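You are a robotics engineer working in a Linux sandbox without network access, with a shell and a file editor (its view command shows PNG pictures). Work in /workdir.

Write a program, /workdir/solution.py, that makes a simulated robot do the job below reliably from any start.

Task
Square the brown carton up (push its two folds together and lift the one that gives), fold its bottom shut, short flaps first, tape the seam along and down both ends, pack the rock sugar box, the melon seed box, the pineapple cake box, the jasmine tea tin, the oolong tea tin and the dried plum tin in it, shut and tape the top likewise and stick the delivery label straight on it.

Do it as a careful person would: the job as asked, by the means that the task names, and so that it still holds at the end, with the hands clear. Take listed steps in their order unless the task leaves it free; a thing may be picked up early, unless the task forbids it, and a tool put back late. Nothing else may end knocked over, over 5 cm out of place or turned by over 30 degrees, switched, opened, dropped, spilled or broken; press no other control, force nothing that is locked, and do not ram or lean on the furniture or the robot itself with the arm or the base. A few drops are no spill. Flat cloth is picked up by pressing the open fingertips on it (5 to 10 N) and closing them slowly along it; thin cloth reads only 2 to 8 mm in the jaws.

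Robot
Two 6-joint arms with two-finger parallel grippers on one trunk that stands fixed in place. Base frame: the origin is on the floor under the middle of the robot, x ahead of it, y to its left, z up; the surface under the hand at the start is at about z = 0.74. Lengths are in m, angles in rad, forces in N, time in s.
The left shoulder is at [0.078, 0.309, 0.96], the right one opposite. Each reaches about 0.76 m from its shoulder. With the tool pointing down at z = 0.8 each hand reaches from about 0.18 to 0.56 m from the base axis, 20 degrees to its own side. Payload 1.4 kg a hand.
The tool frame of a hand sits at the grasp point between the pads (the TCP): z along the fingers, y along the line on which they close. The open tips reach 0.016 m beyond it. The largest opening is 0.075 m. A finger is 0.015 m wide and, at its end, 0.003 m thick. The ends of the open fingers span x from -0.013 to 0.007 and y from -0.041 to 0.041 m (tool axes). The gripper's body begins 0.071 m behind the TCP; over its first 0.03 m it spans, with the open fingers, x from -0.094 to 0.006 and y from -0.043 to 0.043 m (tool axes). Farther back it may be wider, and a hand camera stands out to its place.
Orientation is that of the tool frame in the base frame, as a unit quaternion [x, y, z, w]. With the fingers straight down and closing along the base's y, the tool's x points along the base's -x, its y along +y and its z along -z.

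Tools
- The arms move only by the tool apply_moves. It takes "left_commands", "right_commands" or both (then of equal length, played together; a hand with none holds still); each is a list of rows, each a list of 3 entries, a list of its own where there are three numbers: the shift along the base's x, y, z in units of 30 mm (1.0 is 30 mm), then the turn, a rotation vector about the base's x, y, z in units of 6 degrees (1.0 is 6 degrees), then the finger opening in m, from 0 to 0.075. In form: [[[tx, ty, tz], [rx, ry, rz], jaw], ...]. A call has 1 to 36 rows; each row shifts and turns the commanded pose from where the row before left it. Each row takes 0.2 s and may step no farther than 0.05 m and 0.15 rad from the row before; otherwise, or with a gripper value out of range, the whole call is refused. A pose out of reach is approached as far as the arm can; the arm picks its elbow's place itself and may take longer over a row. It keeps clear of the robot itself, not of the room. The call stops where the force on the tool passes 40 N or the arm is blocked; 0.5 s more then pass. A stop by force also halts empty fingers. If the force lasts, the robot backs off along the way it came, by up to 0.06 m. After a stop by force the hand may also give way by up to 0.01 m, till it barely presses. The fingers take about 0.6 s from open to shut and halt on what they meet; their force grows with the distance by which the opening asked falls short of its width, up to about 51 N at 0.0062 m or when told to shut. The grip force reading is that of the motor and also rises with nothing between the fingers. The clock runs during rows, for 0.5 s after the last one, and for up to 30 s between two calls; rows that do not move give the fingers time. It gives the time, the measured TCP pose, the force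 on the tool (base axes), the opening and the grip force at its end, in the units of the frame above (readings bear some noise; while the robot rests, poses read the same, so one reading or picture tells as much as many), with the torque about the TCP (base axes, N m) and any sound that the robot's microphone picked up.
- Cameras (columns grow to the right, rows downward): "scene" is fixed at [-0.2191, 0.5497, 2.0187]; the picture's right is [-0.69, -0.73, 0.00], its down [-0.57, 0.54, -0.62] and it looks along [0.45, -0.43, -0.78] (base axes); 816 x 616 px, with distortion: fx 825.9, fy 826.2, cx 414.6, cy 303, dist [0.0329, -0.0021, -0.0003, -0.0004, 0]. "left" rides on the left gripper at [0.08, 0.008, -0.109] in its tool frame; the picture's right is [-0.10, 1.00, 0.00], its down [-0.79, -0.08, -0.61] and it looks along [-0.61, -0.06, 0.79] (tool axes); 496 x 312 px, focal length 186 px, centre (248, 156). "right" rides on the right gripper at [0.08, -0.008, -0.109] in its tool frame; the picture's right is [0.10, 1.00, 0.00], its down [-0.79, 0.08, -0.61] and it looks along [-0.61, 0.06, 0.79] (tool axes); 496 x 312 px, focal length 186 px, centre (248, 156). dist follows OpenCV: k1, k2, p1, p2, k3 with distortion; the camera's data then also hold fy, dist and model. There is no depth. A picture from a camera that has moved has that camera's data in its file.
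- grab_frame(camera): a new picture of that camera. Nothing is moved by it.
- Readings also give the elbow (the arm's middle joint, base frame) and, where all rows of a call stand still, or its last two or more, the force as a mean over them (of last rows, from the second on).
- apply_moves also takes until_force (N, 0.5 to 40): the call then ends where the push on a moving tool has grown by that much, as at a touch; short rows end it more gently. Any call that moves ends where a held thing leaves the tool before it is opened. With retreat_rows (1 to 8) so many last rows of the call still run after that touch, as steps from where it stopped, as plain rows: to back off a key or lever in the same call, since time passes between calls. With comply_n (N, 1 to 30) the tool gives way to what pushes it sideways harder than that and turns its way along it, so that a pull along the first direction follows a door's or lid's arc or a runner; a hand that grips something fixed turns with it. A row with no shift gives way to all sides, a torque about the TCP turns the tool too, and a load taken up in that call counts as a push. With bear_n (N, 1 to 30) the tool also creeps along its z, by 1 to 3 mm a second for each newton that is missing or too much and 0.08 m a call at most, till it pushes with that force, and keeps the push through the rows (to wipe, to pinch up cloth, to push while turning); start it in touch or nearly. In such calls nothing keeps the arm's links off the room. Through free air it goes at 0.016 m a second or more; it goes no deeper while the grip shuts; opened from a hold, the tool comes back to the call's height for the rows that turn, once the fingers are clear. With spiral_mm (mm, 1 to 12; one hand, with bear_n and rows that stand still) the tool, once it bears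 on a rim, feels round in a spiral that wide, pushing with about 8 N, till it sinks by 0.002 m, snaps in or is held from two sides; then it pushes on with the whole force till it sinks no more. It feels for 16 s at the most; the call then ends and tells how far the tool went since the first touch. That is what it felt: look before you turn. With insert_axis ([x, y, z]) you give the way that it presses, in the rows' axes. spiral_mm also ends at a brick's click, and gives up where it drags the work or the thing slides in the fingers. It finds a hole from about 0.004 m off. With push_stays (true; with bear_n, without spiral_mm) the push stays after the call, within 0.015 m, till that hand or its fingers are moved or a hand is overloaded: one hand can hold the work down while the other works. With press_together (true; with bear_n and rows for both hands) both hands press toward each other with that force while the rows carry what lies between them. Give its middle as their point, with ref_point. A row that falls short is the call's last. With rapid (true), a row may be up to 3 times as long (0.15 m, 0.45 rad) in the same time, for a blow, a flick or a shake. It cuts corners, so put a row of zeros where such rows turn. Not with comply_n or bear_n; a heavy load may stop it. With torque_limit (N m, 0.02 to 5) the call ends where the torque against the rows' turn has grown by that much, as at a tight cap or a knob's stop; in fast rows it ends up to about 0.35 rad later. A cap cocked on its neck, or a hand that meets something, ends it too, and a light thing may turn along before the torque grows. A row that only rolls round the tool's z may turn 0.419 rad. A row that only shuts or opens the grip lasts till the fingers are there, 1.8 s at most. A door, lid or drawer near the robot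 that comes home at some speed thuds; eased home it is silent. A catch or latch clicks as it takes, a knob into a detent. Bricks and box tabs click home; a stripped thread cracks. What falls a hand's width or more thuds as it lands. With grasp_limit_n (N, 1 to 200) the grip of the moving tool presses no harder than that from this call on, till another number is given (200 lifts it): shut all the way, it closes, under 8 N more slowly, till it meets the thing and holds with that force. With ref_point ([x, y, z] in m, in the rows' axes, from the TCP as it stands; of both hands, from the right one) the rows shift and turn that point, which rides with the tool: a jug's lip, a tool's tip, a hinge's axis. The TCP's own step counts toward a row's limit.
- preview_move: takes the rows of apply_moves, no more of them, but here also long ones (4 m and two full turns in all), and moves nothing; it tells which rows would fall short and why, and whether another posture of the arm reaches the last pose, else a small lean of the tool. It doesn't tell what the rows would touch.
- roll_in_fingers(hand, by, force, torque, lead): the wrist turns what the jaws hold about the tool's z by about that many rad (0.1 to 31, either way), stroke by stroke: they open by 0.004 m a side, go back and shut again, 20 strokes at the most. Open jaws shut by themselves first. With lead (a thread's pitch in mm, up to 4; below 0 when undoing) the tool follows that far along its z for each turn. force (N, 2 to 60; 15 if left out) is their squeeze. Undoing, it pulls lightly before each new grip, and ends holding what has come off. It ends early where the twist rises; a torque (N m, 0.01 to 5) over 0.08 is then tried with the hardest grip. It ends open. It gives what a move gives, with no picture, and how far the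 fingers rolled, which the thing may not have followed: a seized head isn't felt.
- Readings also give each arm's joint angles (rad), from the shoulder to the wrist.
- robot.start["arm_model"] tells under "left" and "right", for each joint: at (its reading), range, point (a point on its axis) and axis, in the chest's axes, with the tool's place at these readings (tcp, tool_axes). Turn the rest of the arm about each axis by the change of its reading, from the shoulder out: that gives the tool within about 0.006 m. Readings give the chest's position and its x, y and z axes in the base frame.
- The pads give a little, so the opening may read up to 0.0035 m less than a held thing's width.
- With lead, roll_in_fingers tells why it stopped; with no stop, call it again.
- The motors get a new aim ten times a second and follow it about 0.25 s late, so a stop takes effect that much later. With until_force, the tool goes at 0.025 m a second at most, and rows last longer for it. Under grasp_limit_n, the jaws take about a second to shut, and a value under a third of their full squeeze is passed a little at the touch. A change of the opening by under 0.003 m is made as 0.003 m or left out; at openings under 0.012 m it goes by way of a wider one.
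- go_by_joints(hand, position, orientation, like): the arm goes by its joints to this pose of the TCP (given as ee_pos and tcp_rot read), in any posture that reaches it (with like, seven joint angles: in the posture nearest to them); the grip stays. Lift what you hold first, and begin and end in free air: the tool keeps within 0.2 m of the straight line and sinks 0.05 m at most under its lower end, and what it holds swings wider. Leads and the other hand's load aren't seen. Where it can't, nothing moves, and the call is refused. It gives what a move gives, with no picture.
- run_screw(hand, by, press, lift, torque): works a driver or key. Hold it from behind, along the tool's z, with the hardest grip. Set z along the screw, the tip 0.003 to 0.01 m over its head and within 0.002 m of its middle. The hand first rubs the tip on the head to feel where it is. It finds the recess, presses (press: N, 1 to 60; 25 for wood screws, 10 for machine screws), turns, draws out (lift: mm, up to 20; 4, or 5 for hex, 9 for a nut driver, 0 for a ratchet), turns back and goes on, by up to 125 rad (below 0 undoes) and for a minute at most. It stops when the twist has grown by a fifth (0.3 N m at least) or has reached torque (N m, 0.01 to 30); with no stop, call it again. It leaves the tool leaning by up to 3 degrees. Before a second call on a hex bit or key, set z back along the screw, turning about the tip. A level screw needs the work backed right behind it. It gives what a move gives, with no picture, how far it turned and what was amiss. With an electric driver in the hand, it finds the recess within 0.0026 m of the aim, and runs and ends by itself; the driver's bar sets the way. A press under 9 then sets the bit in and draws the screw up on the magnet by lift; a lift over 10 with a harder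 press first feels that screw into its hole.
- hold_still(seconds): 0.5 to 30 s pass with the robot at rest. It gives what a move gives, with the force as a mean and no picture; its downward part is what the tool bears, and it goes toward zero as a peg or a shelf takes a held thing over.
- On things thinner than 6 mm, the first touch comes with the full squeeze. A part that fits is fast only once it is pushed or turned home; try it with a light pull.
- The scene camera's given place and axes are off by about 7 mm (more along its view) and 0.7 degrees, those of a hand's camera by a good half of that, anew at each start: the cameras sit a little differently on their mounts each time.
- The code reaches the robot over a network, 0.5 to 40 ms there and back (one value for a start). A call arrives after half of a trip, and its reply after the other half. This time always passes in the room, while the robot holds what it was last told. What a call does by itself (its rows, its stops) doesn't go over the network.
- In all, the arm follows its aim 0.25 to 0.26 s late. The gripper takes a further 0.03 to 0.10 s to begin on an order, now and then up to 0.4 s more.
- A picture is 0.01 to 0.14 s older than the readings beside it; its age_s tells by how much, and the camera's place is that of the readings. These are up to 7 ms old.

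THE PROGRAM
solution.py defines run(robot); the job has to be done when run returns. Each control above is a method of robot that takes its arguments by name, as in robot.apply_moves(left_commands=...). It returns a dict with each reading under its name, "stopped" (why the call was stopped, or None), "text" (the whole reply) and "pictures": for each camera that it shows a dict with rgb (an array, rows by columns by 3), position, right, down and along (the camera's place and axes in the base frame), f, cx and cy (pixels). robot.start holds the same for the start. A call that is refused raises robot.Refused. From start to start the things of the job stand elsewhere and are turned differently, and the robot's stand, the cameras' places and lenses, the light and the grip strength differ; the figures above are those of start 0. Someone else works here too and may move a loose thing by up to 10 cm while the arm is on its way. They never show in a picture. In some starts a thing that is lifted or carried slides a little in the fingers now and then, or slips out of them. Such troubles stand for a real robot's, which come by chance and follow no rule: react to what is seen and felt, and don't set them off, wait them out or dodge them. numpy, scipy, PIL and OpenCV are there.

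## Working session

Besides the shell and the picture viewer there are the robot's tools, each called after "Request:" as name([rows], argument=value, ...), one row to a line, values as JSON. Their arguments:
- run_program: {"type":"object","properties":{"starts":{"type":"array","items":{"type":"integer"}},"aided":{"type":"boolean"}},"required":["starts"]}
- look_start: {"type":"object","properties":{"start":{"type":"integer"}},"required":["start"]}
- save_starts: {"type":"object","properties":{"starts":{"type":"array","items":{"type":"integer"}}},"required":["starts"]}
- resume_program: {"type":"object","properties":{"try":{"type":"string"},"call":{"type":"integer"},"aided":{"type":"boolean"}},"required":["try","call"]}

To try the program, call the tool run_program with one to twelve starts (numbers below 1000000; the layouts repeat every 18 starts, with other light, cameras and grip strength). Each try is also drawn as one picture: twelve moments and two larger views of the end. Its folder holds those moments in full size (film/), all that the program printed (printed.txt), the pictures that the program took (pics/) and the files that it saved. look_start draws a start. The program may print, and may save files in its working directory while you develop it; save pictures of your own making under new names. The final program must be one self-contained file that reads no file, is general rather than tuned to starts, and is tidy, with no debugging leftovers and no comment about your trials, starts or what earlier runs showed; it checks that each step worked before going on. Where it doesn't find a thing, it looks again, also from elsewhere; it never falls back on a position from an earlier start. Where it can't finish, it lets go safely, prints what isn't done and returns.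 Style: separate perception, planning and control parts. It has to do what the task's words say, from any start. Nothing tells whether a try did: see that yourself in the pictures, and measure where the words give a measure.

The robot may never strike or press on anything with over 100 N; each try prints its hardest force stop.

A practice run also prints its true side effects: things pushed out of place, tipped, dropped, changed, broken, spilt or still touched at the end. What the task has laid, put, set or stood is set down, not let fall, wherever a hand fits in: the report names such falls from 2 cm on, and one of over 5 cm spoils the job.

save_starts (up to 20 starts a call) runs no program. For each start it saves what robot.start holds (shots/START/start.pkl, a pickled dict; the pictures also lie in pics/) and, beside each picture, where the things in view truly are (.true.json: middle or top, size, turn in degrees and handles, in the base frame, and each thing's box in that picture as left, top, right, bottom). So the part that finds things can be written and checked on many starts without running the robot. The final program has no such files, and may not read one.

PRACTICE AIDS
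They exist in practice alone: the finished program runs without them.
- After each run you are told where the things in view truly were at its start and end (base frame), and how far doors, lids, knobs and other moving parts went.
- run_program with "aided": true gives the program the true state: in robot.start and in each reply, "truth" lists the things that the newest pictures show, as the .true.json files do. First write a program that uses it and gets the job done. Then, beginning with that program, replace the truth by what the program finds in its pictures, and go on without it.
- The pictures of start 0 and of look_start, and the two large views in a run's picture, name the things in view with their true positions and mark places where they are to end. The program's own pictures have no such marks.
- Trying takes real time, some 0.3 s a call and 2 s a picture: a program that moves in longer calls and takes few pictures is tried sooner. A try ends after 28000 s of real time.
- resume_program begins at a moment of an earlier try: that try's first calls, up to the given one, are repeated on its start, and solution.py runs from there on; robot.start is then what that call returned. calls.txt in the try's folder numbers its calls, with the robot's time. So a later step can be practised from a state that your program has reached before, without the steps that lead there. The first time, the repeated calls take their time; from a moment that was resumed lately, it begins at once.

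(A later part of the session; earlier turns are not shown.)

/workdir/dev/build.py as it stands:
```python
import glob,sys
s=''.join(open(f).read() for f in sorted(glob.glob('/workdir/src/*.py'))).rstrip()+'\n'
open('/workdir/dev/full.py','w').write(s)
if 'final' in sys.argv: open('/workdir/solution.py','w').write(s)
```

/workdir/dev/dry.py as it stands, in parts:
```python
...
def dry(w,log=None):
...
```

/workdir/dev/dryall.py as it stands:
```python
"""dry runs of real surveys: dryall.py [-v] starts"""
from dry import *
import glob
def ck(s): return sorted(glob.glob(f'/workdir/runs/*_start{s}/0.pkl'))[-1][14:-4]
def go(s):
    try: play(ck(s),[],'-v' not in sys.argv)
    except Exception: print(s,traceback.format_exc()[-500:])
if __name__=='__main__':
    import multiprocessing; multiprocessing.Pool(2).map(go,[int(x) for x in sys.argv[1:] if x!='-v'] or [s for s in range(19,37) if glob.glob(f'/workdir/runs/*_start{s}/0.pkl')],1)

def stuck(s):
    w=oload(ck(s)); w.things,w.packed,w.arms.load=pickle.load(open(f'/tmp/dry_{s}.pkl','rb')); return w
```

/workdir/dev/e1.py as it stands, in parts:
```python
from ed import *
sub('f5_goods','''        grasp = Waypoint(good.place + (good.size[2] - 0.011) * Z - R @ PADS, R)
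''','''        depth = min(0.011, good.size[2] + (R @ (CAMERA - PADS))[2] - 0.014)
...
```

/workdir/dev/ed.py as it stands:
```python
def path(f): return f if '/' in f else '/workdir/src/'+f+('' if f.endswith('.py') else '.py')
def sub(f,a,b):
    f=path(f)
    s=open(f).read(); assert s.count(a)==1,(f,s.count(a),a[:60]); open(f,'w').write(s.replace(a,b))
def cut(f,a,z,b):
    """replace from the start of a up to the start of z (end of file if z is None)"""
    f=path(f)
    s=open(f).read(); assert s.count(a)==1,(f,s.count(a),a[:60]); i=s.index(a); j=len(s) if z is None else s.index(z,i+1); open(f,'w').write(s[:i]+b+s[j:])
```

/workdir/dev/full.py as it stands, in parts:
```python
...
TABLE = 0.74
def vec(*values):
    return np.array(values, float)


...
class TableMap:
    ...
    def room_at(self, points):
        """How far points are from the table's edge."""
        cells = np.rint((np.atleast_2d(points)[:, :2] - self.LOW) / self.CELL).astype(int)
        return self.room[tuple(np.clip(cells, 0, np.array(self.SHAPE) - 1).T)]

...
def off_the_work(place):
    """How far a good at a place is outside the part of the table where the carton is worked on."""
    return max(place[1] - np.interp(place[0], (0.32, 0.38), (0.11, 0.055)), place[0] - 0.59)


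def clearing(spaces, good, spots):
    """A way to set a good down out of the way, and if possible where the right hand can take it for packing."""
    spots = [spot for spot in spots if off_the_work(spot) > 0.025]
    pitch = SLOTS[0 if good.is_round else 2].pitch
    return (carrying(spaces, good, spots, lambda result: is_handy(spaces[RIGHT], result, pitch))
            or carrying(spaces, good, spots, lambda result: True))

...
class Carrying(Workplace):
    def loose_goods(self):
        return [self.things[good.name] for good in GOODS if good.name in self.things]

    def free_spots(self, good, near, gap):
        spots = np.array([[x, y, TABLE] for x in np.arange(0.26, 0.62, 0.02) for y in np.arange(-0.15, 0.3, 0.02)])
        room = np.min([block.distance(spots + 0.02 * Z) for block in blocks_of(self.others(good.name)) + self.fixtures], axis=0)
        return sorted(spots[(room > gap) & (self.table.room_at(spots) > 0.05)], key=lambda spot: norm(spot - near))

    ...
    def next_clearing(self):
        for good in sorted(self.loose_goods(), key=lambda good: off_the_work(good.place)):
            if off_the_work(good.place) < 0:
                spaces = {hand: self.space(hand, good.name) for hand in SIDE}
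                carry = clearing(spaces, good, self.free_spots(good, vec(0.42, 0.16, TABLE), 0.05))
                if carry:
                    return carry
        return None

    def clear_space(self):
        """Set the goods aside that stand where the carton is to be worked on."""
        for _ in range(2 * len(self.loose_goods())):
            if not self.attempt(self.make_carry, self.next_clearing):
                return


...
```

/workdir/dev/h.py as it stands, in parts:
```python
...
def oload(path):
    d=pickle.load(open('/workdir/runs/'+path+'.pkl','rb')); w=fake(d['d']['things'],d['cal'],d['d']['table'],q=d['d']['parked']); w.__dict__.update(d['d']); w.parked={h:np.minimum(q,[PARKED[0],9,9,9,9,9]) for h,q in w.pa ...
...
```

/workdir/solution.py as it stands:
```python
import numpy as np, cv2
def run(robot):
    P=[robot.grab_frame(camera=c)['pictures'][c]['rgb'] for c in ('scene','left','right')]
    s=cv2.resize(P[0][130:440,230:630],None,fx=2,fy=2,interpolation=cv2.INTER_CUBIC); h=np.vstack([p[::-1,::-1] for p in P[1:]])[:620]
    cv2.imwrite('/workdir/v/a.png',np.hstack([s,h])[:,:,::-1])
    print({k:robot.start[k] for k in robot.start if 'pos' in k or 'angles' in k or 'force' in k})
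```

```bash
cd /workdir && export OMP_NUM_THREADS=1 && python3 - <<'EOF'
import sys; sys.path.insert(0,'dev')
from ed import *
sub('h_work2',"for x in np.arange(0.26, 0.62, 0.02) for y in np.arange(-0.15, 0.3, 0.02)]","for x in np.arange(0.26, 0.65, 0.015) for y in np.arange(-0.15, 0.3, 0.015)]")
sub('h_work2',"self.table.room_at(spots) > 0.05","self.table.room_at(spots) > 0.038")
sub('h_work2',"vec(0.42, 0.16, TABLE), 0.05)","vec(0.4, 0.2, TABLE), 0.043)")
EOF
python3 dev/build.py; cd dev; cat > t25.py <<'EOF'
from dryall import *
def go(s):
    w=dry(oload(ck(s))); t0=time.process_time(); w.clear_space()
    print(s,w.ratings,' '.join(f"{g.name[:3]}{g.place[0]*100:.0f},{g.place[1]*100:.0f}{'!'*int(off_the_work(g.place)<0)}" for g in w.loose_goods()),round(time.process_time()-t0),flush=True)
import multiprocessing; multiprocessing.Pool(2).map(go,[36,37,38,39,22,41,42,43,26,45,28,47,48,49,50,51,52,53],1)
EOF
python3 t25.py
```

```text
37 ['l dried'] roc59,13 mel48,18 pin69,6 jas32,13 ool43,8 dri40,19 0
36 ['l dried', 'l oolong'] roc60,14 mel45,15 pin67,-1 jas34,17 ool53,18 dri37,10 0
38 ['l dried', 'l rock', 'l melon'] roc55,13 mel62,13 pin69,-8 jas48,10 ool66,5 dri40,13 1
39 ['l oolong', 'l dried', 'l rock'] roc40,10 mel60,11 pin28,15 jas47,11 ool40,18 dri49,18 1
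22 ['l dried', 'l jasmine', 'l rock', 'l oolong'] roc56,13 mel68,-0 pin42,9 jas49,13 ool62,6 dri37,13 1
41 ['l oolong', 'l dried', 'l pineapple'] roc34,13 mel67,11 pin53,10 jas46,10 ool41,18 dri50,18 1
42 ['l dried', 'l jasmine'] roc36,14 mel48,15 pin65,11 jas53,9 ool76,7 dri43,9 0
43 ['l rock', 'l jasmine'] roc34,13 mel41,8 pin66,7 jas59,12 ool63,-3 dri52,10 0
45 ['l dried', 'l melon'] roc37,16 mel40,9 pin61,6 jas49,6 ool71,0 dri46,19 0
28 [] roc21,31 mel55,27 pin22,18 jas53,15 ool42,13 dri42,28 0
26 ['l jasmine', 'l oolong', 'l pineapple'] roc32,11 mel40,10 pin59,13 jas47,13 ool53,9 dri61,6 1
48 [] roc39,28 mel50,23 pin50,13 jas63,18 ool77,18 dri68,26 0
47 ['l melon'] roc28,22 mel40,19 pin51,20 jas35,9 ool66,2 dri56,9 0
49 ['l jasmine'] roc28,19 mel38,16 pin51,20 jas43,22 ool52,6 dri64,14 0
50 ['l jasmine', 'l oolong'] roc26,13 mel36,9 pin57,12 jas40,18 ool47,18 dri48,8 1
51 ['l melon', 'l jasmine'] roc39,12 mel29,15 pin61,0 jas46,16 ool62,10 dri53,14 0
53 ['l jasmine', 'l pineapple', 'r melon'] roc57,24 mel28,15 pin37,12 jas40,19 ool65,19 dri50,15 1
52 ['l jasmine', 'l melon', 'l oolong', 'l rock', 'l pineapple'] roc64,12 mel47,12 pin62,3 jas40,12 ool56,12 dri65,-10 1
```

```bash
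cd /workdir && export OMP_NUM_THREADS=1 && python3 - <<'EOF'
import sys; sys.path.insert(0,'dev')
from ed import *
sub('f5_goods',"    return max(place[1] - np.interp(place[0], (0.32, 0.38), (0.11, 0.055)), place[0] - 0.59)","    return place[1] - np.interp(place[0], (0.3, 0.37, 0.47, 0.56, 0.62), (0.1, 0.055, 0.055, -0.01, -0.15))")
sub('f5_goods',"if off_the_work(spot) > 0.025]","if off_the_work(spot) > 0.025 and spot[1] > 0.03]")
EOF
python3 dev/build.py; cd dev; python3 t25.py; cat go.sh; ./go.sh "0,tries=4,quiet=True"; cat ../solution.py | tail -5
```

```text
37 [] roc59,13 mel48,18 pin69,6 jas32,13 ool43,8 dri57,3 0
36 ['l oolong'] roc60,14 mel45,15 pin67,-1 jas34,17 ool37,10 dri54,1 0
38 ['l dried', 'l rock', 'l melon'] roc32,13 mel55,13 pin69,-8 jas48,10 ool66,5 dri40,13 1
39 ['l oolong', 'l rock', 'l dried'] roc35,10 mel60,11 pin28,15 jas47,11 ool40,18 dri49,18 1
41 ['l oolong', 'l dried'] roc34,13 mel67,11 pin57,-0 jas46,10 ool41,18 dri50,18 1
22 ['l dried', 'l rock', 'l jasmine', 'l oolong'] roc29,13 mel68,-0 pin42,9 jas49,13 ool53,7 dri37,13 1
42 ['l jasmine', 'l dried'] roc36,14 mel48,15 pin65,11 jas43,9 ool76,7 dri52,7 0
43 ['l jasmine', 'l rock'] roc59,13 mel41,8 pin66,7 jas34,13 ool63,-3 dri52,10 1
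45 ['l melon', 'l dried'] roc37,16 mel40,9 pin61,6 jas49,6 ool71,0 dri46,18 0
28 [] roc21,31 mel55,27 pin22,18 jas53,15 ool42,13 dri42,28 0
26 ['l jasmine', 'l oolong', 'l pineapple'] roc32,11 mel40,10 pin56,13 jas47,13 ool52,7 dri61,6 1
48 [] roc39,28 mel50,23 pin50,13 jas63,18 ool77,18 dri68,26 0
47 ['l melon'] roc28,22 mel29,13 pin51,20 jas35,9 ool66,2 dri56,9 0
49 ['l jasmine'] roc28,19 mel38,16 pin51,20 jas43,22 ool52,6 dri64,14 0
50 ['l jasmine', 'l oolong'] roc26,13 mel36,9 pin57,12 jas40,18 ool47,18 dri48,8 1
51 ['l melon', 'l jasmine'] roc39,12 mel31,13 pin61,0 jas46,16 ool62,10 dri53,14 1
53 ['l jasmine', 'l pineapple', 'r melon'] roc57,24 mel28,15 pin37,12 jas40,19 ool65,19 dri50,15 1
52 ['l jasmine', 'l melon', 'l oolong', 'l rock'] roc55,12 mel32,12 pin57,1 jas40,12 ool47,12 dri65,-10 1
#!/bin/bash
# go.sh "python args of drive"  -> writes solution.py
cd /workdir; python3 dev/build.py
cat > solution.py <<F
import sys; sys.path.insert(0,'/workdir/dev')
from drv import *
$2
def run(robot): drive(robot,$1)
F
python3 -c "import solution"
import sys; sys.path.insert(0,'/workdir/dev')
from drv import *

def run(robot): drive(robot,0,tries=4,quiet=True)
```

Request:
run_program(starts=[54,55,56,57,58,59,60,61,62,63,64,65], aided=true)

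```text
start 54: the program ran to its end; ended at 1835 s after 918 calls; force stops 0; side effects: none; picture: runs/114_start54/film.png
truly, at the start (base frame, m): brown carton middle [0.411, -0.158, 0.742], turned -86.0 degrees; rock sugar box middle [0.603, 0.145, 0.758], turned 8.0 degrees; brown carton inside top [0.366, -0.162, 0.818], turned -86.0 degrees; melon seed box middle [0.45, 0.15, 0.759], turned 157.0 degrees; pineapple cake box middle [0.66, -0.007, 0.755], turned -118.0 degrees; jasmine tea tin middle [0.34, 0.171, 0.76], turned -101.0 degrees; oolong tea tin middle [0.47, 0.046, 0.76], turned 104.0 degrees; dried plum tin middle [0.544, 0.015, 0.757], turned -81.0 degrees; delivery label middle [0.629, -0.14, 0.815], turned -90.0 degrees; brown carton left bottom flap middle [0.324, -0.13, 0.748], turned to 0.0 degrees (shut 90.0, open 0.0); brown carton front bottom flap middle [0.322, -0.165, 0.742], turned to 0.0 degrees (shut 90.0, open 0.0); brown carton left wall middle [0.408, -0.123, 0.748], turned to 2.0 degrees (shut 90.0, open 0.0); brown carton back bottom flap middle [0.333, -0.314, 0.751], turned to 0.0 degrees (shut 90.0, open 0.0); brown carton back wall middle [0.422, -0.308, 0.751], turned to 178.0 degrees (shut 90.0, open 0.0); brown carton left top flap middle [0.493, -0.117, 0.748], turned to 0.0 degrees (shut 90.0, open 0.0); brown carton front top flap middle [0.5, -0.152, 0.742], turned to 0.0 degrees (shut 90.0, open 0.0)
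truly, at the end (base frame, m): brown carton middle [0.45, 0.012, 0.792], turned -116.0 degrees; delivery label middle [0.409, 0.027, 0.845], turned -26.0 degrees; red tape gun middle [0.432, -0.611, 0.769], turned 5.0 degrees
truly, parts that move: brown carton left bottom flap turns from 90 (shut) to 0 (open) degrees: 0 at the start, 0 to 155.6 on the way, 90.3 at the end; brown carton front bottom flap turns from 90 (shut) to 0 (open) degrees: 0 at the start, -2.6 to 90.3 on the way, 90 at the end; brown carton left wall turns from 90 (shut) to 0 (open) degrees: 2 at the start, 2 to 135 on the way, 89.3 at the end; brown carton back bottom flap turns from 90 (shut) to 0 (open) degrees: 0 at the start, -1.3 to 90.3 on the way, 90 at the end; brown carton back wall turns from 90 (shut) to 0 (open) degrees: 178 at the start, 45 to 178 on the way, 90.7 at the end; brown carton left top flap turns from 90 (shut) to 0 (open) degrees: 0 at the start, -1.1 to 149.9 on the way, 89.9 at the end; brown carton front top flap turns from 90 (shut) to 0 (open) degrees: 0 at the start, -1.3 to 90.3 on the way, 90.1 at the end; brown carton back top flap turns from 90 (shut) to 0 (open) degrees: 0 at the start, -3.5 to 90.3 on the way, 90 at the end
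DONE recovered at []

start 55: the program ran to its end; ended at 1333 s after 570 calls; force stops 0; side effects: none; picture: runs/114_start55/film.png
truly, at the start (base frame, m): brown carton middle [0.411, -0.16, 0.742], turned -114.0 degrees; rock sugar box middle [0.599, 0.136, 0.758], turned -101.0 degrees; brown carton inside top [0.371, -0.141, 0.818], turned -114.0 degrees; melon seed box middle [0.479, 0.181, 0.759], turned 26.0 degrees; pineapple cake box middle [0.694, 0.06, 0.755], turned 163.0 degrees; jasmine tea tin middle [0.327, 0.125, 0.76], turned 53.0 degrees; oolong tea tin middle [0.43, 0.081, 0.76], turned -174.0 degrees; dried plum tin middle [0.57, 0.036, 0.757], turned 80.0 degrees; delivery label middle [0.633, -0.088, 0.815], turned -98.0 degrees; brown carton front bottom flap middle [0.33, -0.124, 0.742], turned to 0.0 degrees (shut 90.0, open 0.0); brown carton left bottom flap middle [0.348, -0.093, 0.748], turned to 0.0 degrees (shut 90.0, open 0.0); brown carton left wall middle [0.426, -0.127, 0.748], turned to 2.0 degrees (shut 90.0, open 0.0); brown carton back bottom flap middle [0.269, -0.261, 0.751], turned to 0.0 degrees (shut 90.0, open 0.0); brown carton back wall middle [0.351, -0.297, 0.751], turned to 178.0 degrees (shut 90.0, open 0.0); brown carton front top flap middle [0.493, -0.196, 0.742], turned to 0.0 degrees (shut 90.0, open 0.0); brown carton left top flap middle [0.503, -0.162, 0.748], turned to 0.0 degrees (shut 90.0, open 0.0)
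truly, at the end (base frame, m): brown carton middle [0.389, -0.187, 0.866], turned -46.0 degrees; rock sugar box middle [0.599, 0.136, 0.758], turned -101.0 degrees; brown carton inside top [0.444, -0.134, 0.911], turned -46.0 degrees; melon seed box middle [0.479, 0.181, 0.759], turned 26.0 degrees; pineapple cake box middle [0.694, 0.06, 0.755], turned 163.0 degrees; jasmine tea tin middle [0.327, 0.125, 0.76], turned 53.0 degrees; oolong tea tin middle [0.43, 0.081, 0.76], turned -174.0 degrees; dried plum tin middle [0.57, 0.036, 0.757], turned 80.0 degrees; delivery label middle [0.633, -0.088, 0.815], turned -98.0 degrees; brown carton front bottom flap middle [0.417, -0.16, 0.917], turned to 90.1 degrees (shut 90.0, open 0.0)
truly, parts that move: brown carton front bottom flap turns from 90 (shut) to 0 (open) degrees: 0 at the start, -2.8 to 90.3 on the way, 90.1 at the end; brown carton left bottom flap turns from 90 (shut) to 0 (open) degrees: 0 at the start, 0 to 155.8 on the way, 93.5 at the end; brown carton left wall turns from 90 (shut) to 0 (open) degrees: 2 at the start, 2 to 135 on the way, 89.8 at the end; brown carton back bottom flap turns from 90 (shut) to 0 (open) degrees: 0 at the start, -2.8 to 90.3 on the way, 90.3 at the end; brown carton back wall turns from 90 (shut) to 0 (open) degrees: 178 at the start, 45 to 178 on the way, 90.2 at the end; brown carton front top flap turns from 90 (shut) to 0 (open) degrees: 0 at the start, -0.3 to 0.8 on the way, 0.6 at the end; brown carton left top flap turns from 90 (shut) to 0 (open) degrees: 0 at the start, 0 to 0 on the way, 0 at the end; brown carton back top flap turns from 90 (shut) to 0 (open) degrees: 0 at the start, 0 to 1.5 on the way, 1.3 at the end
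TROUBLE in 4 the seam is not taped | tape:2953 call 570 recovered at [171, 329, 406, 483]

start 56: the program ran to its end; ended at 1940 s after 916 calls; force stops 0; side effects: none; picture: runs/114_start56/film.png
truly, at the start (base frame, m): brown carton middle [0.414, -0.255, 0.742], turned -70.0 degrees; rock sugar box middle [0.398, 0.015, 0.758], turned 84.0 degrees; brown carton inside top [0.372, -0.271, 0.818], turned -70.0 degrees; melon seed box middle [0.569, -0.056, 0.759], turned -124.0 degrees; pineapple cake box middle [0.7, -0.083, 0.755], turned -158.0 degrees; jasmine tea tin middle [0.486, 0.099, 0.76], turned -179.0 degrees; oolong tea tin middle [0.661, 0.047, 0.76], turned 134.0 degrees; dried plum tin middle [0.457, -0.059, 0.757], turned 82.0 degrees; delivery label middle [0.649, -0.212, 0.815], turned -95.0 degrees; brown carton front bottom flap middle [0.331, -0.286, 0.742], turned to 0.0 degrees (shut 90.0, open 0.0); brown carton left bottom flap middle [0.322, -0.252, 0.748], turned to 0.0 degrees (shut 90.0, open 0.0); brown carton back bottom flap middle [0.383, -0.427, 0.751], turned to 0.0 degrees (shut 90.0, open 0.0); brown carton left wall middle [0.402, -0.223, 0.748], turned to 2.0 degrees (shut 90.0, open 0.0); brown carton back wall middle [0.466, -0.396, 0.751], turned to 178.0 degrees (shut 90.0, open 0.0); brown carton front top flap middle [0.497, -0.225, 0.742], turned to 0.0 degrees (shut 90.0, open 0.0); brown carton left top flap middle [0.482, -0.193, 0.748], turned to 0.0 degrees (shut 90.0, open 0.0)
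truly, at the end (base frame, m): brown carton middle [0.526, 0.052, 0.792], turned -45.0 degrees; delivery label middle [0.649, -0.212, 0.815], turned -95.0 degrees
truly, parts that move: brown carton front bottom flap turns from 90 (shut) to 0 (open) degrees: 0 at the start, -2.5 to 90.3 on the way, 90 at the end; brown carton left bottom flap turns from 90 (shut) to 0 (open) degrees: 0 at the start, 0 to 156.6 on the way, 90.8 at the end; brown carton back bottom flap turns from 90 (shut) to 0 (open) degrees: 0 at the start, -1.7 to 90.3 on the way, 90 at the end; brown carton left wall turns from 90 (shut) to 0 (open) degrees: 2 at the start, 2 to 135 on the way, 89.8 at the end; brown carton back wall turns from 90 (shut) to 0 (open) degrees: 178 at the start, 45 to 178 on the way, 90.2 at the end; brown carton front top flap turns from 90 (shut) to 0 (open) degrees: 0 at the start, -1.9 to 90.3 on the way, 90.3 at the end; brown carton left top flap turns from 90 (shut) to 0 (open) degrees: 0 at the start, -1.2 to 152.6 on the way, 91.5 at the end; brown carton back top flap turns from 90 (shut) to 0 (open) degrees: 0 at the start, -3.2 to 90.3 on the way, 90.2 at the end
  File "/workdir/dev/full.py", line 2596, in find
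    thing, others, views = self.things[name], self.others(name), []
                           ~~~~~~~~~~~^^^^^^
KeyError: 'gun'
 call 916 recovered at [364, 883, 890]

start 57: the program ran to its end; ended at 2052 s after 980 calls; force stops 2, the hardest at 40 N; side effects: none; picture: runs/114_start57/film.png
truly, at the start (base frame, m): brown carton middle [0.397, -0.243, 0.742], turned -83.0 degrees; rock sugar box middle [0.328, 0.072, 0.758], turned -166.0 degrees; brown carton inside top [0.353, -0.249, 0.818], turned -83.0 degrees; melon seed box middle [0.606, 0.113, 0.759], turned 10.0 degrees; pineapple cake box middle [0.278, 0.156, 0.755], turned 96.0 degrees; jasmine tea tin middle [0.472, 0.11, 0.76], turned -86.0 degrees; oolong tea tin middle [0.4, -0.057, 0.76], turned 161.0 degrees; dried plum tin middle [0.507, 0.021, 0.757], turned -114.0 degrees; delivery label middle [0.669, -0.084, 0.815], turned -70.0 degrees; brown carton left bottom flap middle [0.308, -0.219, 0.748], turned to 0.0 degrees (shut 90.0, open 0.0); brown carton front bottom flap middle [0.309, -0.254, 0.742], turned to 0.0 degrees (shut 90.0, open 0.0); brown carton left wall middle [0.392, -0.209, 0.748], turned to 2.0 degrees (shut 90.0, open 0.0); brown carton left top flap middle [0.477, -0.198, 0.748], turned to 0.0 degrees (shut 90.0, open 0.0); brown carton front top flap middle [0.485, -0.233, 0.742], turned to 0.0 degrees (shut 90.0, open 0.0); brown carton back bottom flap middle [0.327, -0.403, 0.751], turned to 0.0 degrees (shut 90.0, open 0.0); brown carton back wall middle [0.415, -0.392, 0.751], turned to 178.0 degrees (shut 90.0, open 0.0)
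truly, at the end (base frame, m): brown carton middle [0.511, -0.082, 0.792], turned -51.0 degrees; delivery label middle [0.669, -0.084, 0.815], turned -70.0 degrees
truly, parts that move: brown carton left bottom flap turns from 90 (shut) to 0 (open) degrees: 0 at the start, 0 to 159.1 on the way, 92.5 at the end; brown carton front bottom flap turns from 90 (shut) to 0 (open) degrees: 0 at the start, -3.2 to 90.3 on the way, 90 at the end; brown carton left wall turns from 90 (shut) to 0 (open) degrees: 2 at the start, 2 to 135 on the way, 89.2 at the end; brown carton left top flap turns from 90 (shut) to 0 (open) degrees: 0 at the start, -1 to 155.8 on the way, 93.4 at the end; brown carton front top flap turns from 90 (shut) to 0 (open) degrees: 0 at the start, -1.5 to 90.3 on the way, 90.3 at the end; brown carton back bottom flap turns from 90 (shut) to 0 (open) degrees: 0 at the start, -0.6 to 90.3 on the way, 90 at the end; brown carton back wall turns from 90 (shut) to 0 (open) degrees: 178 at the start, 45 to 178 on the way, 90.8 at the end; brown carton back top flap turns from 90 (shut) to 0 (open) degrees: 0 at the start, -2.9 to 90.3 on the way, 90.1 at the end
  File "/workdir/dev/full.py", line 2596, in find
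    thing, others, views = self.things[name], self.others(name), []
                           ~~~~~~~~~~~^^^^^^
KeyError: 'gun'
 call 980 recovered at [96, 172, 206, 298, 948, 955]

start 58: the program ran to its end; ended at 2016 s after 956 calls; force stops 0; side effects: none; picture: runs/114_start58/film.png
truly, at the start (base frame, m): brown carton middle [0.473, -0.29, 0.742], turned -68.0 degrees; rock sugar box middle [0.53, -0.104, 0.758], turned 82.0 degrees; brown carton inside top [0.432, -0.307, 0.818], turned -68.0 degrees; melon seed box middle [0.686, -0.004, 0.759], turned -68.0 degrees; pineapple cake box middle [0.425, 0.086, 0.755], turned -134.0 degrees; jasmine tea tin middle [0.319, 0.011, 0.76], turned -159.0 degrees; oolong tea tin middle [0.546, -0.012, 0.76], turned 4.0 degrees; dried plum tin middle [0.396, -0.085, 0.757], turned -101.0 degrees; delivery label middle [0.657, -0.183, 0.815], turned -69.0 degrees; brown carton left bottom flap middle [0.381, -0.289, 0.748], turned to 0.0 degrees (shut 90.0, open 0.0); brown carton front bottom flap middle [0.391, -0.323, 0.742], turned to 0.0 degrees (shut 90.0, open 0.0); brown carton left wall middle [0.46, -0.258, 0.748], turned to 2.0 degrees (shut 90.0, open 0.0); brown carton left top flap middle [0.539, -0.226, 0.748], turned to 0.0 degrees (shut 90.0, open 0.0); brown carton back bottom flap middle [0.447, -0.463, 0.751], turned to 0.0 degrees (shut 90.0, open 0.0); brown carton front top flap middle [0.556, -0.257, 0.742], turned to 0.0 degrees (shut 90.0, open 0.0); brown carton back wall middle [0.529, -0.43, 0.751], turned to 178.0 degrees (shut 90.0, open 0.0)
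truly, at the end (base frame, m): brown carton middle [0.462, -0.017, 0.792], turned -117.0 degrees; brown carton inside top [0.394, 0.018, 0.748], turned -117.0 degrees; delivery label middle [0.422, 0.011, 0.845], turned -27.0 degrees
truly, parts that move: brown carton left bottom flap turns from 90 (shut) to 0 (open) degrees: 0 at the start, 0 to 153.7 on the way, 89.7 at the end; brown carton front bottom flap turns from 90 (shut) to 0 (open) degrees: 0 at the start, -2.8 to 90.3 on the way, 90 at the end; brown carton left wall turns from 90 (shut) to 0 (open) degrees: 2 at the start, 2 to 135 on the way, 89.1 at the end; brown carton left top flap turns from 90 (shut) to 0 (open) degrees: 0 at the start, -0.9 to 149.6 on the way, 89.8 at the end; brown carton back bottom flap turns from 90 (shut) to 0 (open) degrees: 0 at the start, -3 to 90.3 on the way, 90 at the end; brown carton front top flap turns from 90 (shut) to 0 (open) degrees: 0 at the start, -2.1 to 90.3 on the way, 90.1 at the end; brown carton back wall turns from 90 (shut) to 0 (open) degrees: 178 at the start, 45 to 178 on the way, 90.9 at the end; brown carton back top flap turns from 90 (shut) to 0 (open) degrees: 0 at the start, -2.1 to 90.3 on the way, 89.9 at the end
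DONE recovered at [553, 557, 803]

start 59: the program ran to its end; ended at 1369 s after 561 calls; force stops 0; side effects: none; picture: runs/114_start59/film.png
truly, at the start (base frame, m): brown carton middle [0.442, -0.226, 0.742], turned -98.0 degrees; rock sugar box middle [0.34, 0.131, 0.758], turned 131.0 degrees; brown carton inside top [0.398, -0.22, 0.818], turned -98.0 degrees; melon seed box middle [0.671, 0.105, 0.759], turned 12.0 degrees; pineapple cake box middle [0.577, -0.005, 0.755], turned -168.0 degrees; jasmine tea tin middle [0.458, 0.103, 0.76], turned -96.0 degrees; oolong tea tin middle [0.459, -0.027, 0.76], turned 47.0 degrees; dried plum tin middle [0.367, 0.01, 0.757], turned -178.0 degrees; delivery label middle [0.679, -0.152, 0.815], turned -82.0 degrees; brown carton left bottom flap middle [0.363, -0.18, 0.748], turned to 0.0 degrees (shut 90.0, open 0.0); brown carton front bottom flap middle [0.354, -0.214, 0.742], turned to 0.0 degrees (shut 90.0, open 0.0); brown carton left wall middle [0.447, -0.191, 0.748], turned to 2.0 degrees (shut 90.0, open 0.0); brown carton back bottom flap middle [0.333, -0.362, 0.751], turned to 0.0 degrees (shut 90.0, open 0.0); brown carton back wall middle [0.421, -0.375, 0.751], turned to 178.0 degrees (shut 90.0, open 0.0); brown carton left top flap middle [0.531, -0.203, 0.748], turned to 0.0 degrees (shut 90.0, open 0.0); brown carton front top flap middle [0.53, -0.239, 0.742], turned to 0.0 degrees (shut 90.0, open 0.0)
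truly, at the end (base frame, m): brown carton middle [0.418, -0.12, 0.792], turned -12.0 degrees; rock sugar box middle [0.34, 0.131, 0.758], turned 131.0 degrees; brown carton inside top [0.402, -0.195, 0.748], turned -12.0 degrees; melon seed box middle [0.671, 0.105, 0.759], turned 12.0 degrees; pineapple cake box middle [0.577, -0.005, 0.755], turned -168.0 degrees; jasmine tea tin middle [0.458, 0.103, 0.76], turned -96.0 degrees; oolong tea tin middle [0.409, 0.179, 0.76], turned 12.0 degrees; dried plum tin middle [0.502, 0.178, 0.757], turned -134.0 degrees; delivery label middle [0.679, -0.152, 0.815], turned -82.0 degrees; brown carton back top flap middle [0.39, -0.27, 0.881], turned to 0.5 degrees (shut 90.0, open 0.0); brown carton left top flap middle [0.294, -0.172, 0.877], turned to 0.0 degrees (shut 90.0, open 0.0); brown carton back wall middle [0.39, -0.271, 0.792], turned to 91.4 degrees (shut 90.0, open 0.0); brown carton left wall middle [0.294, -0.172, 0.792], turned to 88.6 degrees (shut 90.0, open 0.0)
truly, parts that move: brown carton left bottom flap turns from 90 (shut) to 0 (open) degrees: 0 at the start, 0 to 154.1 on the way, 89.9 at the end; brown carton front bottom flap turns from 90 (shut) to 0 (open) degrees: 0 at the start, -2.3 to 90.4 on the way, 90.2 at the end; brown carton left wall turns from 90 (shut) to 0 (open) degrees: 2 at the start, 2 to 135 on the way, 88.6 at the end; brown carton back bottom flap turns from 90 (shut) to 0 (open) degrees: 0 at the start, -0.3 to 90.3 on the way, 90 at the end; brown carton back wall turns from 90 (shut) to 0 (open) degrees: 178 at the start, 45 to 178 on the way, 91.4 at the end; brown carton left top flap turns from 90 (shut) to 0 (open) degrees: 0 at the start, 0 to 0 on the way,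 0 at the end; brown carton front top flap turns from 90 (shut) to 0 (open) degrees: 0 at the start, -1.3 to 0.7 on the way, -1.3 at the end; brown carton back top flap turns from 90 (shut) to 0 (open) degrees: 0 at the start, -0.3 to 1.6 on the way, 0.5 at the end
TROUBLE in 6 there is no room to work on the carton | station:1559 < make_room:2834 < place_for_packing:2971 < pack:2988 call 561 recovered at [138, 426, 435, 444, 453, 462, 471, 480, 489, 498, 507, 516, 525, 534, 543, 552]

start 60: the program ran to its end; ended at 2001 s after 936 calls; force stops 0; side effects: none; picture: runs/114_start60/film.png
truly, at the start (base frame, m): brown carton middle [0.45, -0.204, 0.742], turned -71.0 degrees; rock sugar box middle [0.365, 0.137, 0.758], turned -10.0 degrees; brown carton inside top [0.408, -0.219, 0.818], turned -71.0 degrees; melon seed box middle [0.485, 0.147, 0.759], turned 136.0 degrees; pineapple cake box middle [0.649, 0.107, 0.755], turned -103.0 degrees; jasmine tea tin middle [0.415, 0.01, 0.76], turned 158.0 degrees; oolong tea tin middle [0.76, 0.069, 0.76], turned -36.0 degrees; dried plum tin middle [0.538, -0.003, 0.757], turned 33.0 degrees; delivery label middle [0.656, -0.058, 0.815], turned -97.0 degrees; brown carton left bottom flap middle [0.358, -0.198, 0.748], turned to 0.0 degrees (shut 90.0, open 0.0); brown carton front bottom flap middle [0.366, -0.233, 0.742], turned to 0.0 degrees (shut 90.0, open 0.0); brown carton left wall middle [0.439, -0.171, 0.748], turned to 2.0 degrees (shut 90.0, open 0.0); brown carton back bottom flap middle [0.414, -0.375, 0.751], turned to 0.0 degrees (shut 90.0, open 0.0); brown carton left top flap middle [0.519, -0.144, 0.748], turned to 0.0 degrees (shut 90.0, open 0.0); brown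 carton front top flap middle [0.534, -0.176, 0.742], turned to 0.0 degrees (shut 90.0, open 0.0); brown carton back wall middle [0.498, -0.346, 0.751], turned to 178.0 degrees (shut 90.0, open 0.0)
truly, at the end (base frame, m): brown carton middle [0.432, 0.007, 0.792], turned -119.0 degrees; delivery label middle [0.392, 0.024, 0.845], turned -30.0 degrees
truly, parts that move: brown carton left bottom flap turns from 90 (shut) to 0 (open) degrees: 0 at the start, 0 to 155.7 on the way, 90.3 at the end; brown carton front bottom flap turns from 90 (shut) to 0 (open) degrees: 0 at the start, -2.5 to 90.3 on the way, 90 at the end; brown carton left wall turns from 90 (shut) to 0 (open) degrees: 2 at the start, 2 to 135 on the way, 89.1 at the end; brown carton back bottom flap turns from 90 (shut) to 0 (open) degrees: 0 at the start, -1.2 to 90.3 on the way, 90 at the end; brown carton left top flap turns from 90 (shut) to 0 (open) degrees: 0 at the start, -1.5 to 156.1 on the way, 93.4 at the end; brown carton front top flap turns from 90 (shut) to 0 (open) degrees: 0 at the start, -2 to 90.3 on the way, 90.1 at the end; brown carton back wall turns from 90 (shut) to 0 (open) degrees: 178 at the start, 45 to 178 on the way, 90.9 at the end; brown carton back top flap turns from 90 (shut) to 0 (open) degrees: 0 at the start, -2.5 to 90.3 on the way, 90 at the end
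DONE recovered at [409]

start 61: the program ran to its end; ended at 1716 s after 791 calls; force stops 0; side effects: none; picture: runs/114_start61/film.png
truly, at the start (base frame, m): brown carton middle [0.395, -0.25, 0.742], turned -53.0 degrees; rock sugar box middle [0.37, -0.022, 0.758], turned -61.0 degrees; brown carton inside top [0.359, -0.277, 0.818], turned -53.0 degrees; melon seed box middle [0.412, 0.075, 0.759], turned 80.0 degrees; pineapple cake box middle [0.662, 0.065, 0.755], turned -30.0 degrees; jasmine tea tin middle [0.476, -0.026, 0.76], turned -159.0 degrees; oolong tea tin middle [0.632, -0.031, 0.76], turned 165.0 degrees; dried plum tin middle [0.524, 0.093, 0.757], turned -80.0 degrees; delivery label middle [0.644, -0.188, 0.815], turned -77.0 degrees; brown carton left bottom flap middle [0.306, -0.273, 0.748], turned to 0.0 degrees (shut 90.0, open 0.0); brown carton front bottom flap middle [0.324, -0.304, 0.742], turned to 0.0 degrees (shut 90.0, open 0.0); brown carton left wall middle [0.373, -0.222, 0.748], turned to 2.0 degrees (shut 90.0, open 0.0); brown carton back bottom flap middle [0.414, -0.424, 0.751], turned to 0.0 degrees (shut 90.0, open 0.0); brown carton back wall middle [0.485, -0.37, 0.751], turned to 178.0 degrees (shut 90.0, open 0.0); brown carton left top flap middle [0.441, -0.171, 0.748], turned to 0.0 degrees (shut 90.0, open 0.0); brown carton front top flap middle [0.466, -0.197, 0.742], turned to 0.0 degrees (shut 90.0, open 0.0)
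truly, at the end (base frame, m): brown carton middle [0.534, 0.083, 0.792], turned -41.0 degrees; delivery label middle [0.644, -0.188, 0.815], turned -77.0 degrees
truly, parts that move: brown carton left bottom flap turns from 90 (shut) to 0 (open) degrees: 0 at the start, 0 to 156.7 on the way, 90.7 at the end; brown carton front bottom flap turns from 90 (shut) to 0 (open) degrees: 0 at the start, -2.1 to 90.4 on the way, 90 at the end; brown carton left wall turns from 90 (shut) to 0 (open) degrees: 2 at the start, 2 to 135 on the way, 89.8 at the end; brown carton back bottom flap turns from 90 (shut) to 0 (open) degrees: 0 at the start, -0.8 to 90.3 on the way, 90 at the end; brown carton back wall turns from 90 (shut) to 0 (open) degrees: 178 at the start, 45 to 178 on the way, 90.2 at the end; brown carton left top flap turns from 90 (shut) to 0 (open) degrees: 0 at the start, -1.5 to 153.5 on the way, 92 at the end; brown carton front top flap turns from 90 (shut) to 0 (open) degrees: 0 at the start, -0.5 to 90.3 on the way, 90.3 at the end; brown carton back top flap turns from 90 (shut) to 0 (open) degrees: -0 at the start, -3.6 to 90.3 on the way, 90.3 at the end
  File "/workdir/dev/full.py", line 2596, in find
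    thing, others, views = self.things[name], self.others(name), []
                           ~~~~~~~~~~~^^^^^^
KeyError: 'gun'
 call 791 recovered at [622, 766]

start 62: the program ran to its end; ended at 2053 s after 944 calls; force stops 0; side effects: none; picture: runs/114_start62/film.png
truly, at the start (base frame, m): brown carton middle [0.462, -0.264, 0.742], turned -76.0 degrees; rock sugar box middle [0.32, 0.11, 0.758], turned 168.0 degrees; brown carton inside top [0.419, -0.275, 0.818], turned -76.0 degrees; melon seed box middle [0.404, 0.101, 0.759], turned 29.0 degrees; pineapple cake box middle [0.562, -0.066, 0.755], turned -32.0 degrees; jasmine tea tin middle [0.327, -0.097, 0.76], turned -24.0 degrees; oolong tea tin middle [0.43, -0.012, 0.76], turned 105.0 degrees; dried plum tin middle [0.616, 0.062, 0.757], turned 104.0 degrees; delivery label middle [0.668, -0.194, 0.815], turned -121.0 degrees; brown carton left bottom flap middle [0.371, -0.25, 0.748], turned to 0.0 degrees (shut 90.0, open 0.0); brown carton front bottom flap middle [0.376, -0.285, 0.742], turned to 0.0 degrees (shut 90.0, open 0.0); brown carton left wall middle [0.453, -0.23, 0.748], turned to 2.0 degrees (shut 90.0, open 0.0); brown carton back bottom flap middle [0.413, -0.431, 0.751], turned to 0.0 degrees (shut 90.0, open 0.0); brown carton left top flap middle [0.536, -0.209, 0.748], turned to 0.0 degrees (shut 90.0, open 0.0); brown carton back wall middle [0.499, -0.409, 0.751], turned to 178.0 degrees (shut 90.0, open 0.0); brown carton front top flap middle [0.548, -0.242, 0.742], turned to 0.0 degrees (shut 90.0, open 0.0)
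truly, at the end (base frame, m): brown carton middle [0.462, -0.025, 0.792], turned -120.0 degrees; delivery label middle [0.425, 0.003, 0.845], turned -29.0 degrees
truly, parts that move: brown carton left bottom flap turns from 90 (shut) to 0 (open) degrees: 0 at the start, 0 to 155.1 on the way, 89.9 at the end; brown carton front bottom flap turns from 90 (shut) to 0 (open) degrees: 0 at the start, -2.4 to 90.3 on the way, 90 at the end; brown carton left wall turns from 90 (shut) to 0 (open) degrees: 2 at the start, 2 to 135 on the way, 89.1 at the end; brown carton back bottom flap turns from 90 (shut) to 0 (open) degrees: 0 at the start, -1.1 to 90.3 on the way, 90 at the end; brown carton left top flap turns from 90 (shut) to 0 (open) degrees: 0 at the start, -0.4 to 149.9 on the way, 89.8 at the end; brown carton back wall turns from 90 (shut) to 0 (open) degrees: 178 at the start, 45 to 178 on the way, 90.9 at the end; brown carton front top flap turns from 90 (shut) to 0 (open) degrees: 0 at the start, -1 to 90.1 on the way, 90 at the end; brown carton back top flap turns from 90 (shut) to 0 (open) degrees: 0 at the start, -3.7 to 90.3 on the way, 89.8 at the end
DONE recovered at [784]

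start 63: the program ran to its end; ended at 1688 s after 827 calls; force stops 0; side effects: none; picture: runs/114_start63/film.png
truly, at the start (base frame, m): brown carton middle [0.438, -0.205, 0.742], turned -92.0 degrees; rock sugar box middle [0.369, 0.158, 0.758], turned 89.0 degrees; brown carton inside top [0.394, -0.203, 0.818], turned -92.0 degrees; melon seed box middle [0.369, -0.014, 0.759], turned 85.0 degrees; pineapple cake box middle [0.613, 0.055, 0.755], turned 53.0 degrees; jasmine tea tin middle [0.488, 0.055, 0.76], turned -156.0 degrees; oolong tea tin middle [0.712, -0.004, 0.76], turned -34.0 degrees; dried plum tin middle [0.511, -0.03, 0.757], turned -9.0 degrees; delivery label middle [0.653, -0.222, 0.815], turned -92.0 degrees; brown carton front bottom flap middle [0.349, -0.201, 0.742], turned to 0.0 degrees (shut 90.0, open 0.0); brown carton left bottom flap middle [0.355, -0.166, 0.748], turned to 0.0 degrees (shut 90.0, open 0.0); brown carton back bottom flap middle [0.343, -0.351, 0.751], turned to 0.0 degrees (shut 90.0, open 0.0); brown carton left wall middle [0.44, -0.169, 0.748], turned to 2.0 degrees (shut 90.0, open 0.0); brown carton right bottom flap middle [0.346, -0.386, 0.744], turned to -0.0 degrees (shut 90.0, open 0.0); brown carton back wall middle [0.432, -0.354, 0.751], turned to 178.0 degrees (shut 90.0, open 0.0); brown carton right wall middle [0.431, -0.39, 0.744], turned to 2.0 degrees (shut 90.0, open 0.0)
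truly, at the end (base frame, m): brown carton middle [0.525, 0.053, 0.792], turned -44.0 degrees; delivery label middle [0.653, -0.222, 0.815], turned -92.0 degrees
truly, parts that move: brown carton front bottom flap turns from 90 (shut) to 0 (open) degrees: 0 at the start, -2.3 to 90.3 on the way, 90 at the end; brown carton left bottom flap turns from 90 (shut) to 0 (open) degrees: 0 at the start, -0.7 to 157.4 on the way, 91.4 at the end; brown carton back bottom flap turns from 90 (shut) to 0 (open) degrees: 0 at the start, -1.2 to 90.3 on the way, 90 at the end; brown carton left wall turns from 90 (shut) to 0 (open) degrees: 2 at the start, 2 to 135 on the way, 89.8 at the end; brown carton right bottom flap turns from 90 (shut) to 0 (open) degrees: -0 at the start, -0.4 to 143.4 on the way, 89.7 at the end; brown carton back wall turns from 90 (shut) to 0 (open) degrees: 178 at the start, 45 to 178 on the way, 90.2 at the end; brown carton right wall turns from 90 (shut) to 0 (open) degrees: 2 at the start, 2 to 135 on the way, 89.8 at the end; brown carton left top flap turns from 90 (shut) to 0 (open) degrees: 0 at the start, -2.6 to 153.8 on the way, 92 at the end
  File "/workdir/dev/full.py", line 2596, in find
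    thing, others, views = self.things[name], self.others(name), []
                           ~~~~~~~~~~~^^^^^^
KeyError: 'gun'
 call 827 recovered at [784, 787, 796]

start 64: the program ran to its end; ended at 2235 s after 1104 calls; force stops 2, the hardest at 40 N; side effects: none; picture: runs/114_start64/film.png
truly, at the start (base frame, m): brown carton middle [0.299, -0.045, 0.742], turned -90.0 degrees; rock sugar box middle [0.21, 0.305, 0.758], turned -28.0 degrees; brown carton inside top [0.254, -0.045, 0.818], turned -90.0 degrees; melon seed box middle [0.551, 0.267, 0.759], turned 110.0 degrees; pineapple cake box middle [0.225, 0.179, 0.755], turned -103.0 degrees; jasmine tea tin middle [0.527, 0.153, 0.76], turned -40.0 degrees; oolong tea tin middle [0.426, 0.13, 0.76], turned -121.0 degrees; dried plum tin middle [0.421, 0.281, 0.757], turned 50.0 degrees; delivery label middle [0.529, 0.01, 0.815], turned -90.0 degrees; brown carton left wall middle [0.299, -0.01, 0.748], turned to 2.0 degrees (shut 90.0, open 0.0); brown carton front top flap middle [0.388, -0.045, 0.742], turned to 0.0 degrees (shut 90.0, open 0.0); brown carton left top flap middle [0.384, -0.01, 0.748], turned to 0.0 degrees (shut 90.0, open 0.0); brown carton back wall middle [0.299, -0.195, 0.751], turned to 178.0 degrees (shut 90.0, open 0.0); brown carton back top flap middle [0.388, -0.195, 0.751], turned to 0.0 degrees (shut 90.0, open 0.0); brown carton front bottom flap middle [0.21, -0.045, 0.742], turned to 0.0 degrees (shut 90.0, open 0.0); brown carton left bottom flap middle [0.214, -0.01, 0.748], turned to 0.0 degrees (shut 90.0, open 0.0)
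truly, at the end (base frame, m): brown carton middle [0.416, -0.124, 0.792], turned -12.0 degrees; rock sugar box middle [0.21, 0.305, 0.758], turned -28.0 degrees; brown carton inside top [0.4, -0.199, 0.748], turned -12.0 degrees; melon seed box middle [0.423, -0.167, 0.765], turned 77.0 degrees; pineapple cake box middle [0.403, -0.231, 0.76], turned -104.0 degrees; jasmine tea tin middle [0.461, -0.244, 0.767], turned -82.0 degrees; oolong tea tin middle [0.486, -0.173, 0.767], turned -127.0 degrees; dried plum tin middle [0.478, -0.184, 0.804], turned -2.0 degrees; delivery label middle [0.529, 0.01, 0.815], turned -90.0 degrees; brown carton back top flap middle [0.386, -0.274, 0.881], turned to 1.2 degrees (shut 90.0, open 0.0); long post middle [0.319, -0.671, 0.827], turned 90.0 degrees; red tape gun middle [0.32, -0.439, 0.769], turned 22.0 degrees; long post middle [0.369, -0.671, 0.827], turned 90.0 degrees; copper valve needle middle [0.269, -0.719, 0.805], turned 90.0 degrees; brown carton left top flap middle [0.291, -0.176, 0.877], turned to -1.2 degrees (shut 90.0, open 0.0); long post middle [0.419, -0.671, 0.827], turned 90.0 degrees
truly, parts that move: brown carton left wall turns from 90 (shut) to 0 (open) degrees: 2 at the start, 2 to 97.3 on the way, 89.1 at the end; brown carton front top flap turns from 90 (shut) to 0 (open) degrees: 0 at the start, -1.6 to 1.2 on the way, -0.9 at the end; brown carton left top flap turns from 90 (shut) to 0 (open) degrees: 0 at the start, -1.2 to 0 on the way, -1.2 at the end; brown carton back wall turns from 90 (shut) to 0 (open) degrees: 178 at the start, 45 to 178 on the way, 90.9 at the end; brown carton back top flap turns from 90 (shut) to 0 (open) degrees: 0 at the start, 0 to 1.2 on the way, 1.2 at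 the end; brown carton front bottom flap turns from 90 (shut) to 0 (open) degrees: 0 at the start, -2.3 to 90.3 on the way, 90.1 at the end; brown carton left bottom flap turns from 90 (shut) to 0 (open) degrees: 0 at the start, 0 to 158.7 on the way, 92.3 at the end; brown carton back bottom flap turns from 90 (shut) to 0 (open) degrees: 0 at the start, -1.1 to 90.3 on the way, 90 at the end
TROUBLE in 6 no way to pack the rock sugar box | next_carry:2985 < make_carry:2787 < pack:2991 call 1104 recovered at [49, 106, 242, 293, 521, 604, 849, 961, 970, 980, 989, 999, 1009, 1018, 1027, 1038, 1047, 1056, 1066, 1076, 1085, 1095]

start 65: the program ran to its end; ended at 2268 s after 931 calls; force stops 0; side effects: none; picture: runs/114_start65/film.png
truly, at the start (base frame, m): rock sugar box middle [0.285, 0.217, 0.758], turned 1.0 degrees; brown carton inside top [0.343, -0.172, 0.818], turned -104.0 degrees; melon seed box middle [0.474, 0.027, 0.759], turned 14.0 degrees; pineapple cake box middle [0.512, 0.194, 0.755], turned -158.0 degrees; jasmine tea tin middle [0.353, 0.089, 0.76], turned 28.0 degrees; oolong tea tin middle [0.66, 0.014, 0.76], turned -2.0 degrees; dried plum tin middle [0.558, 0.087, 0.757], turned -28.0 degrees; delivery label middle [0.579, -0.09, 0.815], turned -90.0 degrees; brown carton left wall middle [0.395, -0.149, 0.748], turned to 2.0 degrees (shut 90.0, open 0.0); brown carton back wall middle [0.35, -0.328, 0.751], turned to 178.0 degrees (shut 90.0, open 0.0); brown carton front bottom flap middle [0.3, -0.161, 0.742], turned to 0.0 degrees (shut 90.0, open 0.0); brown carton left bottom flap middle [0.312, -0.128, 0.748], turned to 0.0 degrees (shut 90.0, open 0.0); brown carton front top flap middle [0.472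, -0.204, 0.742], turned to 0.0 degrees (shut 90.0, open 0.0); brown carton left top flap middle [0.477, -0.169, 0.748], turned to 0.0 degrees (shut 90.0, open 0.0); brown carton back bottom flap middle [0.264, -0.307, 0.751], turned to 0.0 degrees (shut 90.0, open 0.0); brown carton back top flap middle [0.436, -0.35, 0.751], turned to 0.0 degrees (shut 90.0, open 0.0)
truly, at the end (base frame, m): brown carton middle [0.5, -0.123, 0.792], turned -53.0 degrees; delivery label middle [0.579, -0.09, 0.815], turned -90.0 degrees; red tape gun middle [0.38, -0.552, 0.769], turned 18.0 degrees; long post middle [0.369, -0.771, 0.827], turned 90.0 degrees; brown carton back top flap middle [0.408, -0.193, 0.843], turned to 90.2 degrees (shut 90.0, open 0.0)
truly, parts that move: brown carton left wall turns from 90 (shut) to 0 (open) degrees: 2 at the start, 2 to 135 on the way, 90 at the end; brown carton back wall turns from 90 (shut) to 0 (open) degrees: 178 at the start, 45 to 178 on the way, 90 at the end; brown carton front bottom flap turns from 90 (shut) to 0 (open) degrees: 0 at the start, -2.2 to 90.3 on the way, 90 at the end; brown carton left bottom flap turns from 90 (shut) to 0 (open) degrees: 0 at the start, 0 to 150.6 on the way, 89.7 at the end; brown carton front top flap turns from 90 (shut) to 0 (open) degrees: 0 at the start, -1.2 to 90.3 on the way, 90.3 at the end; brown carton left top flap turns from 90 (shut) to 0 (open) degrees: 0 at the start, 0 to 148.1 on the way, 90 at the end; brown carton back bottom flap turns from 90 (shut) to 0 (open) degrees: 0 at the start, -1.4 to 90.3 on the way, 90 at the end; brown carton back top flap turns from 90 (shut) to 0 (open) degrees: 0 at the start, -2.1 to 90.3 on the way, 90.2 at the end
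TROUBLE in 10 no way to move the carton | manoeuvre:2571 < make_room:2838 < place_for_label:3017 < lay_label:3025 < stick_label:3051 call 931 recovered at [385, 394, 403, 413, 422, 431, 440, 449, 459, 895, 907, 919]
```

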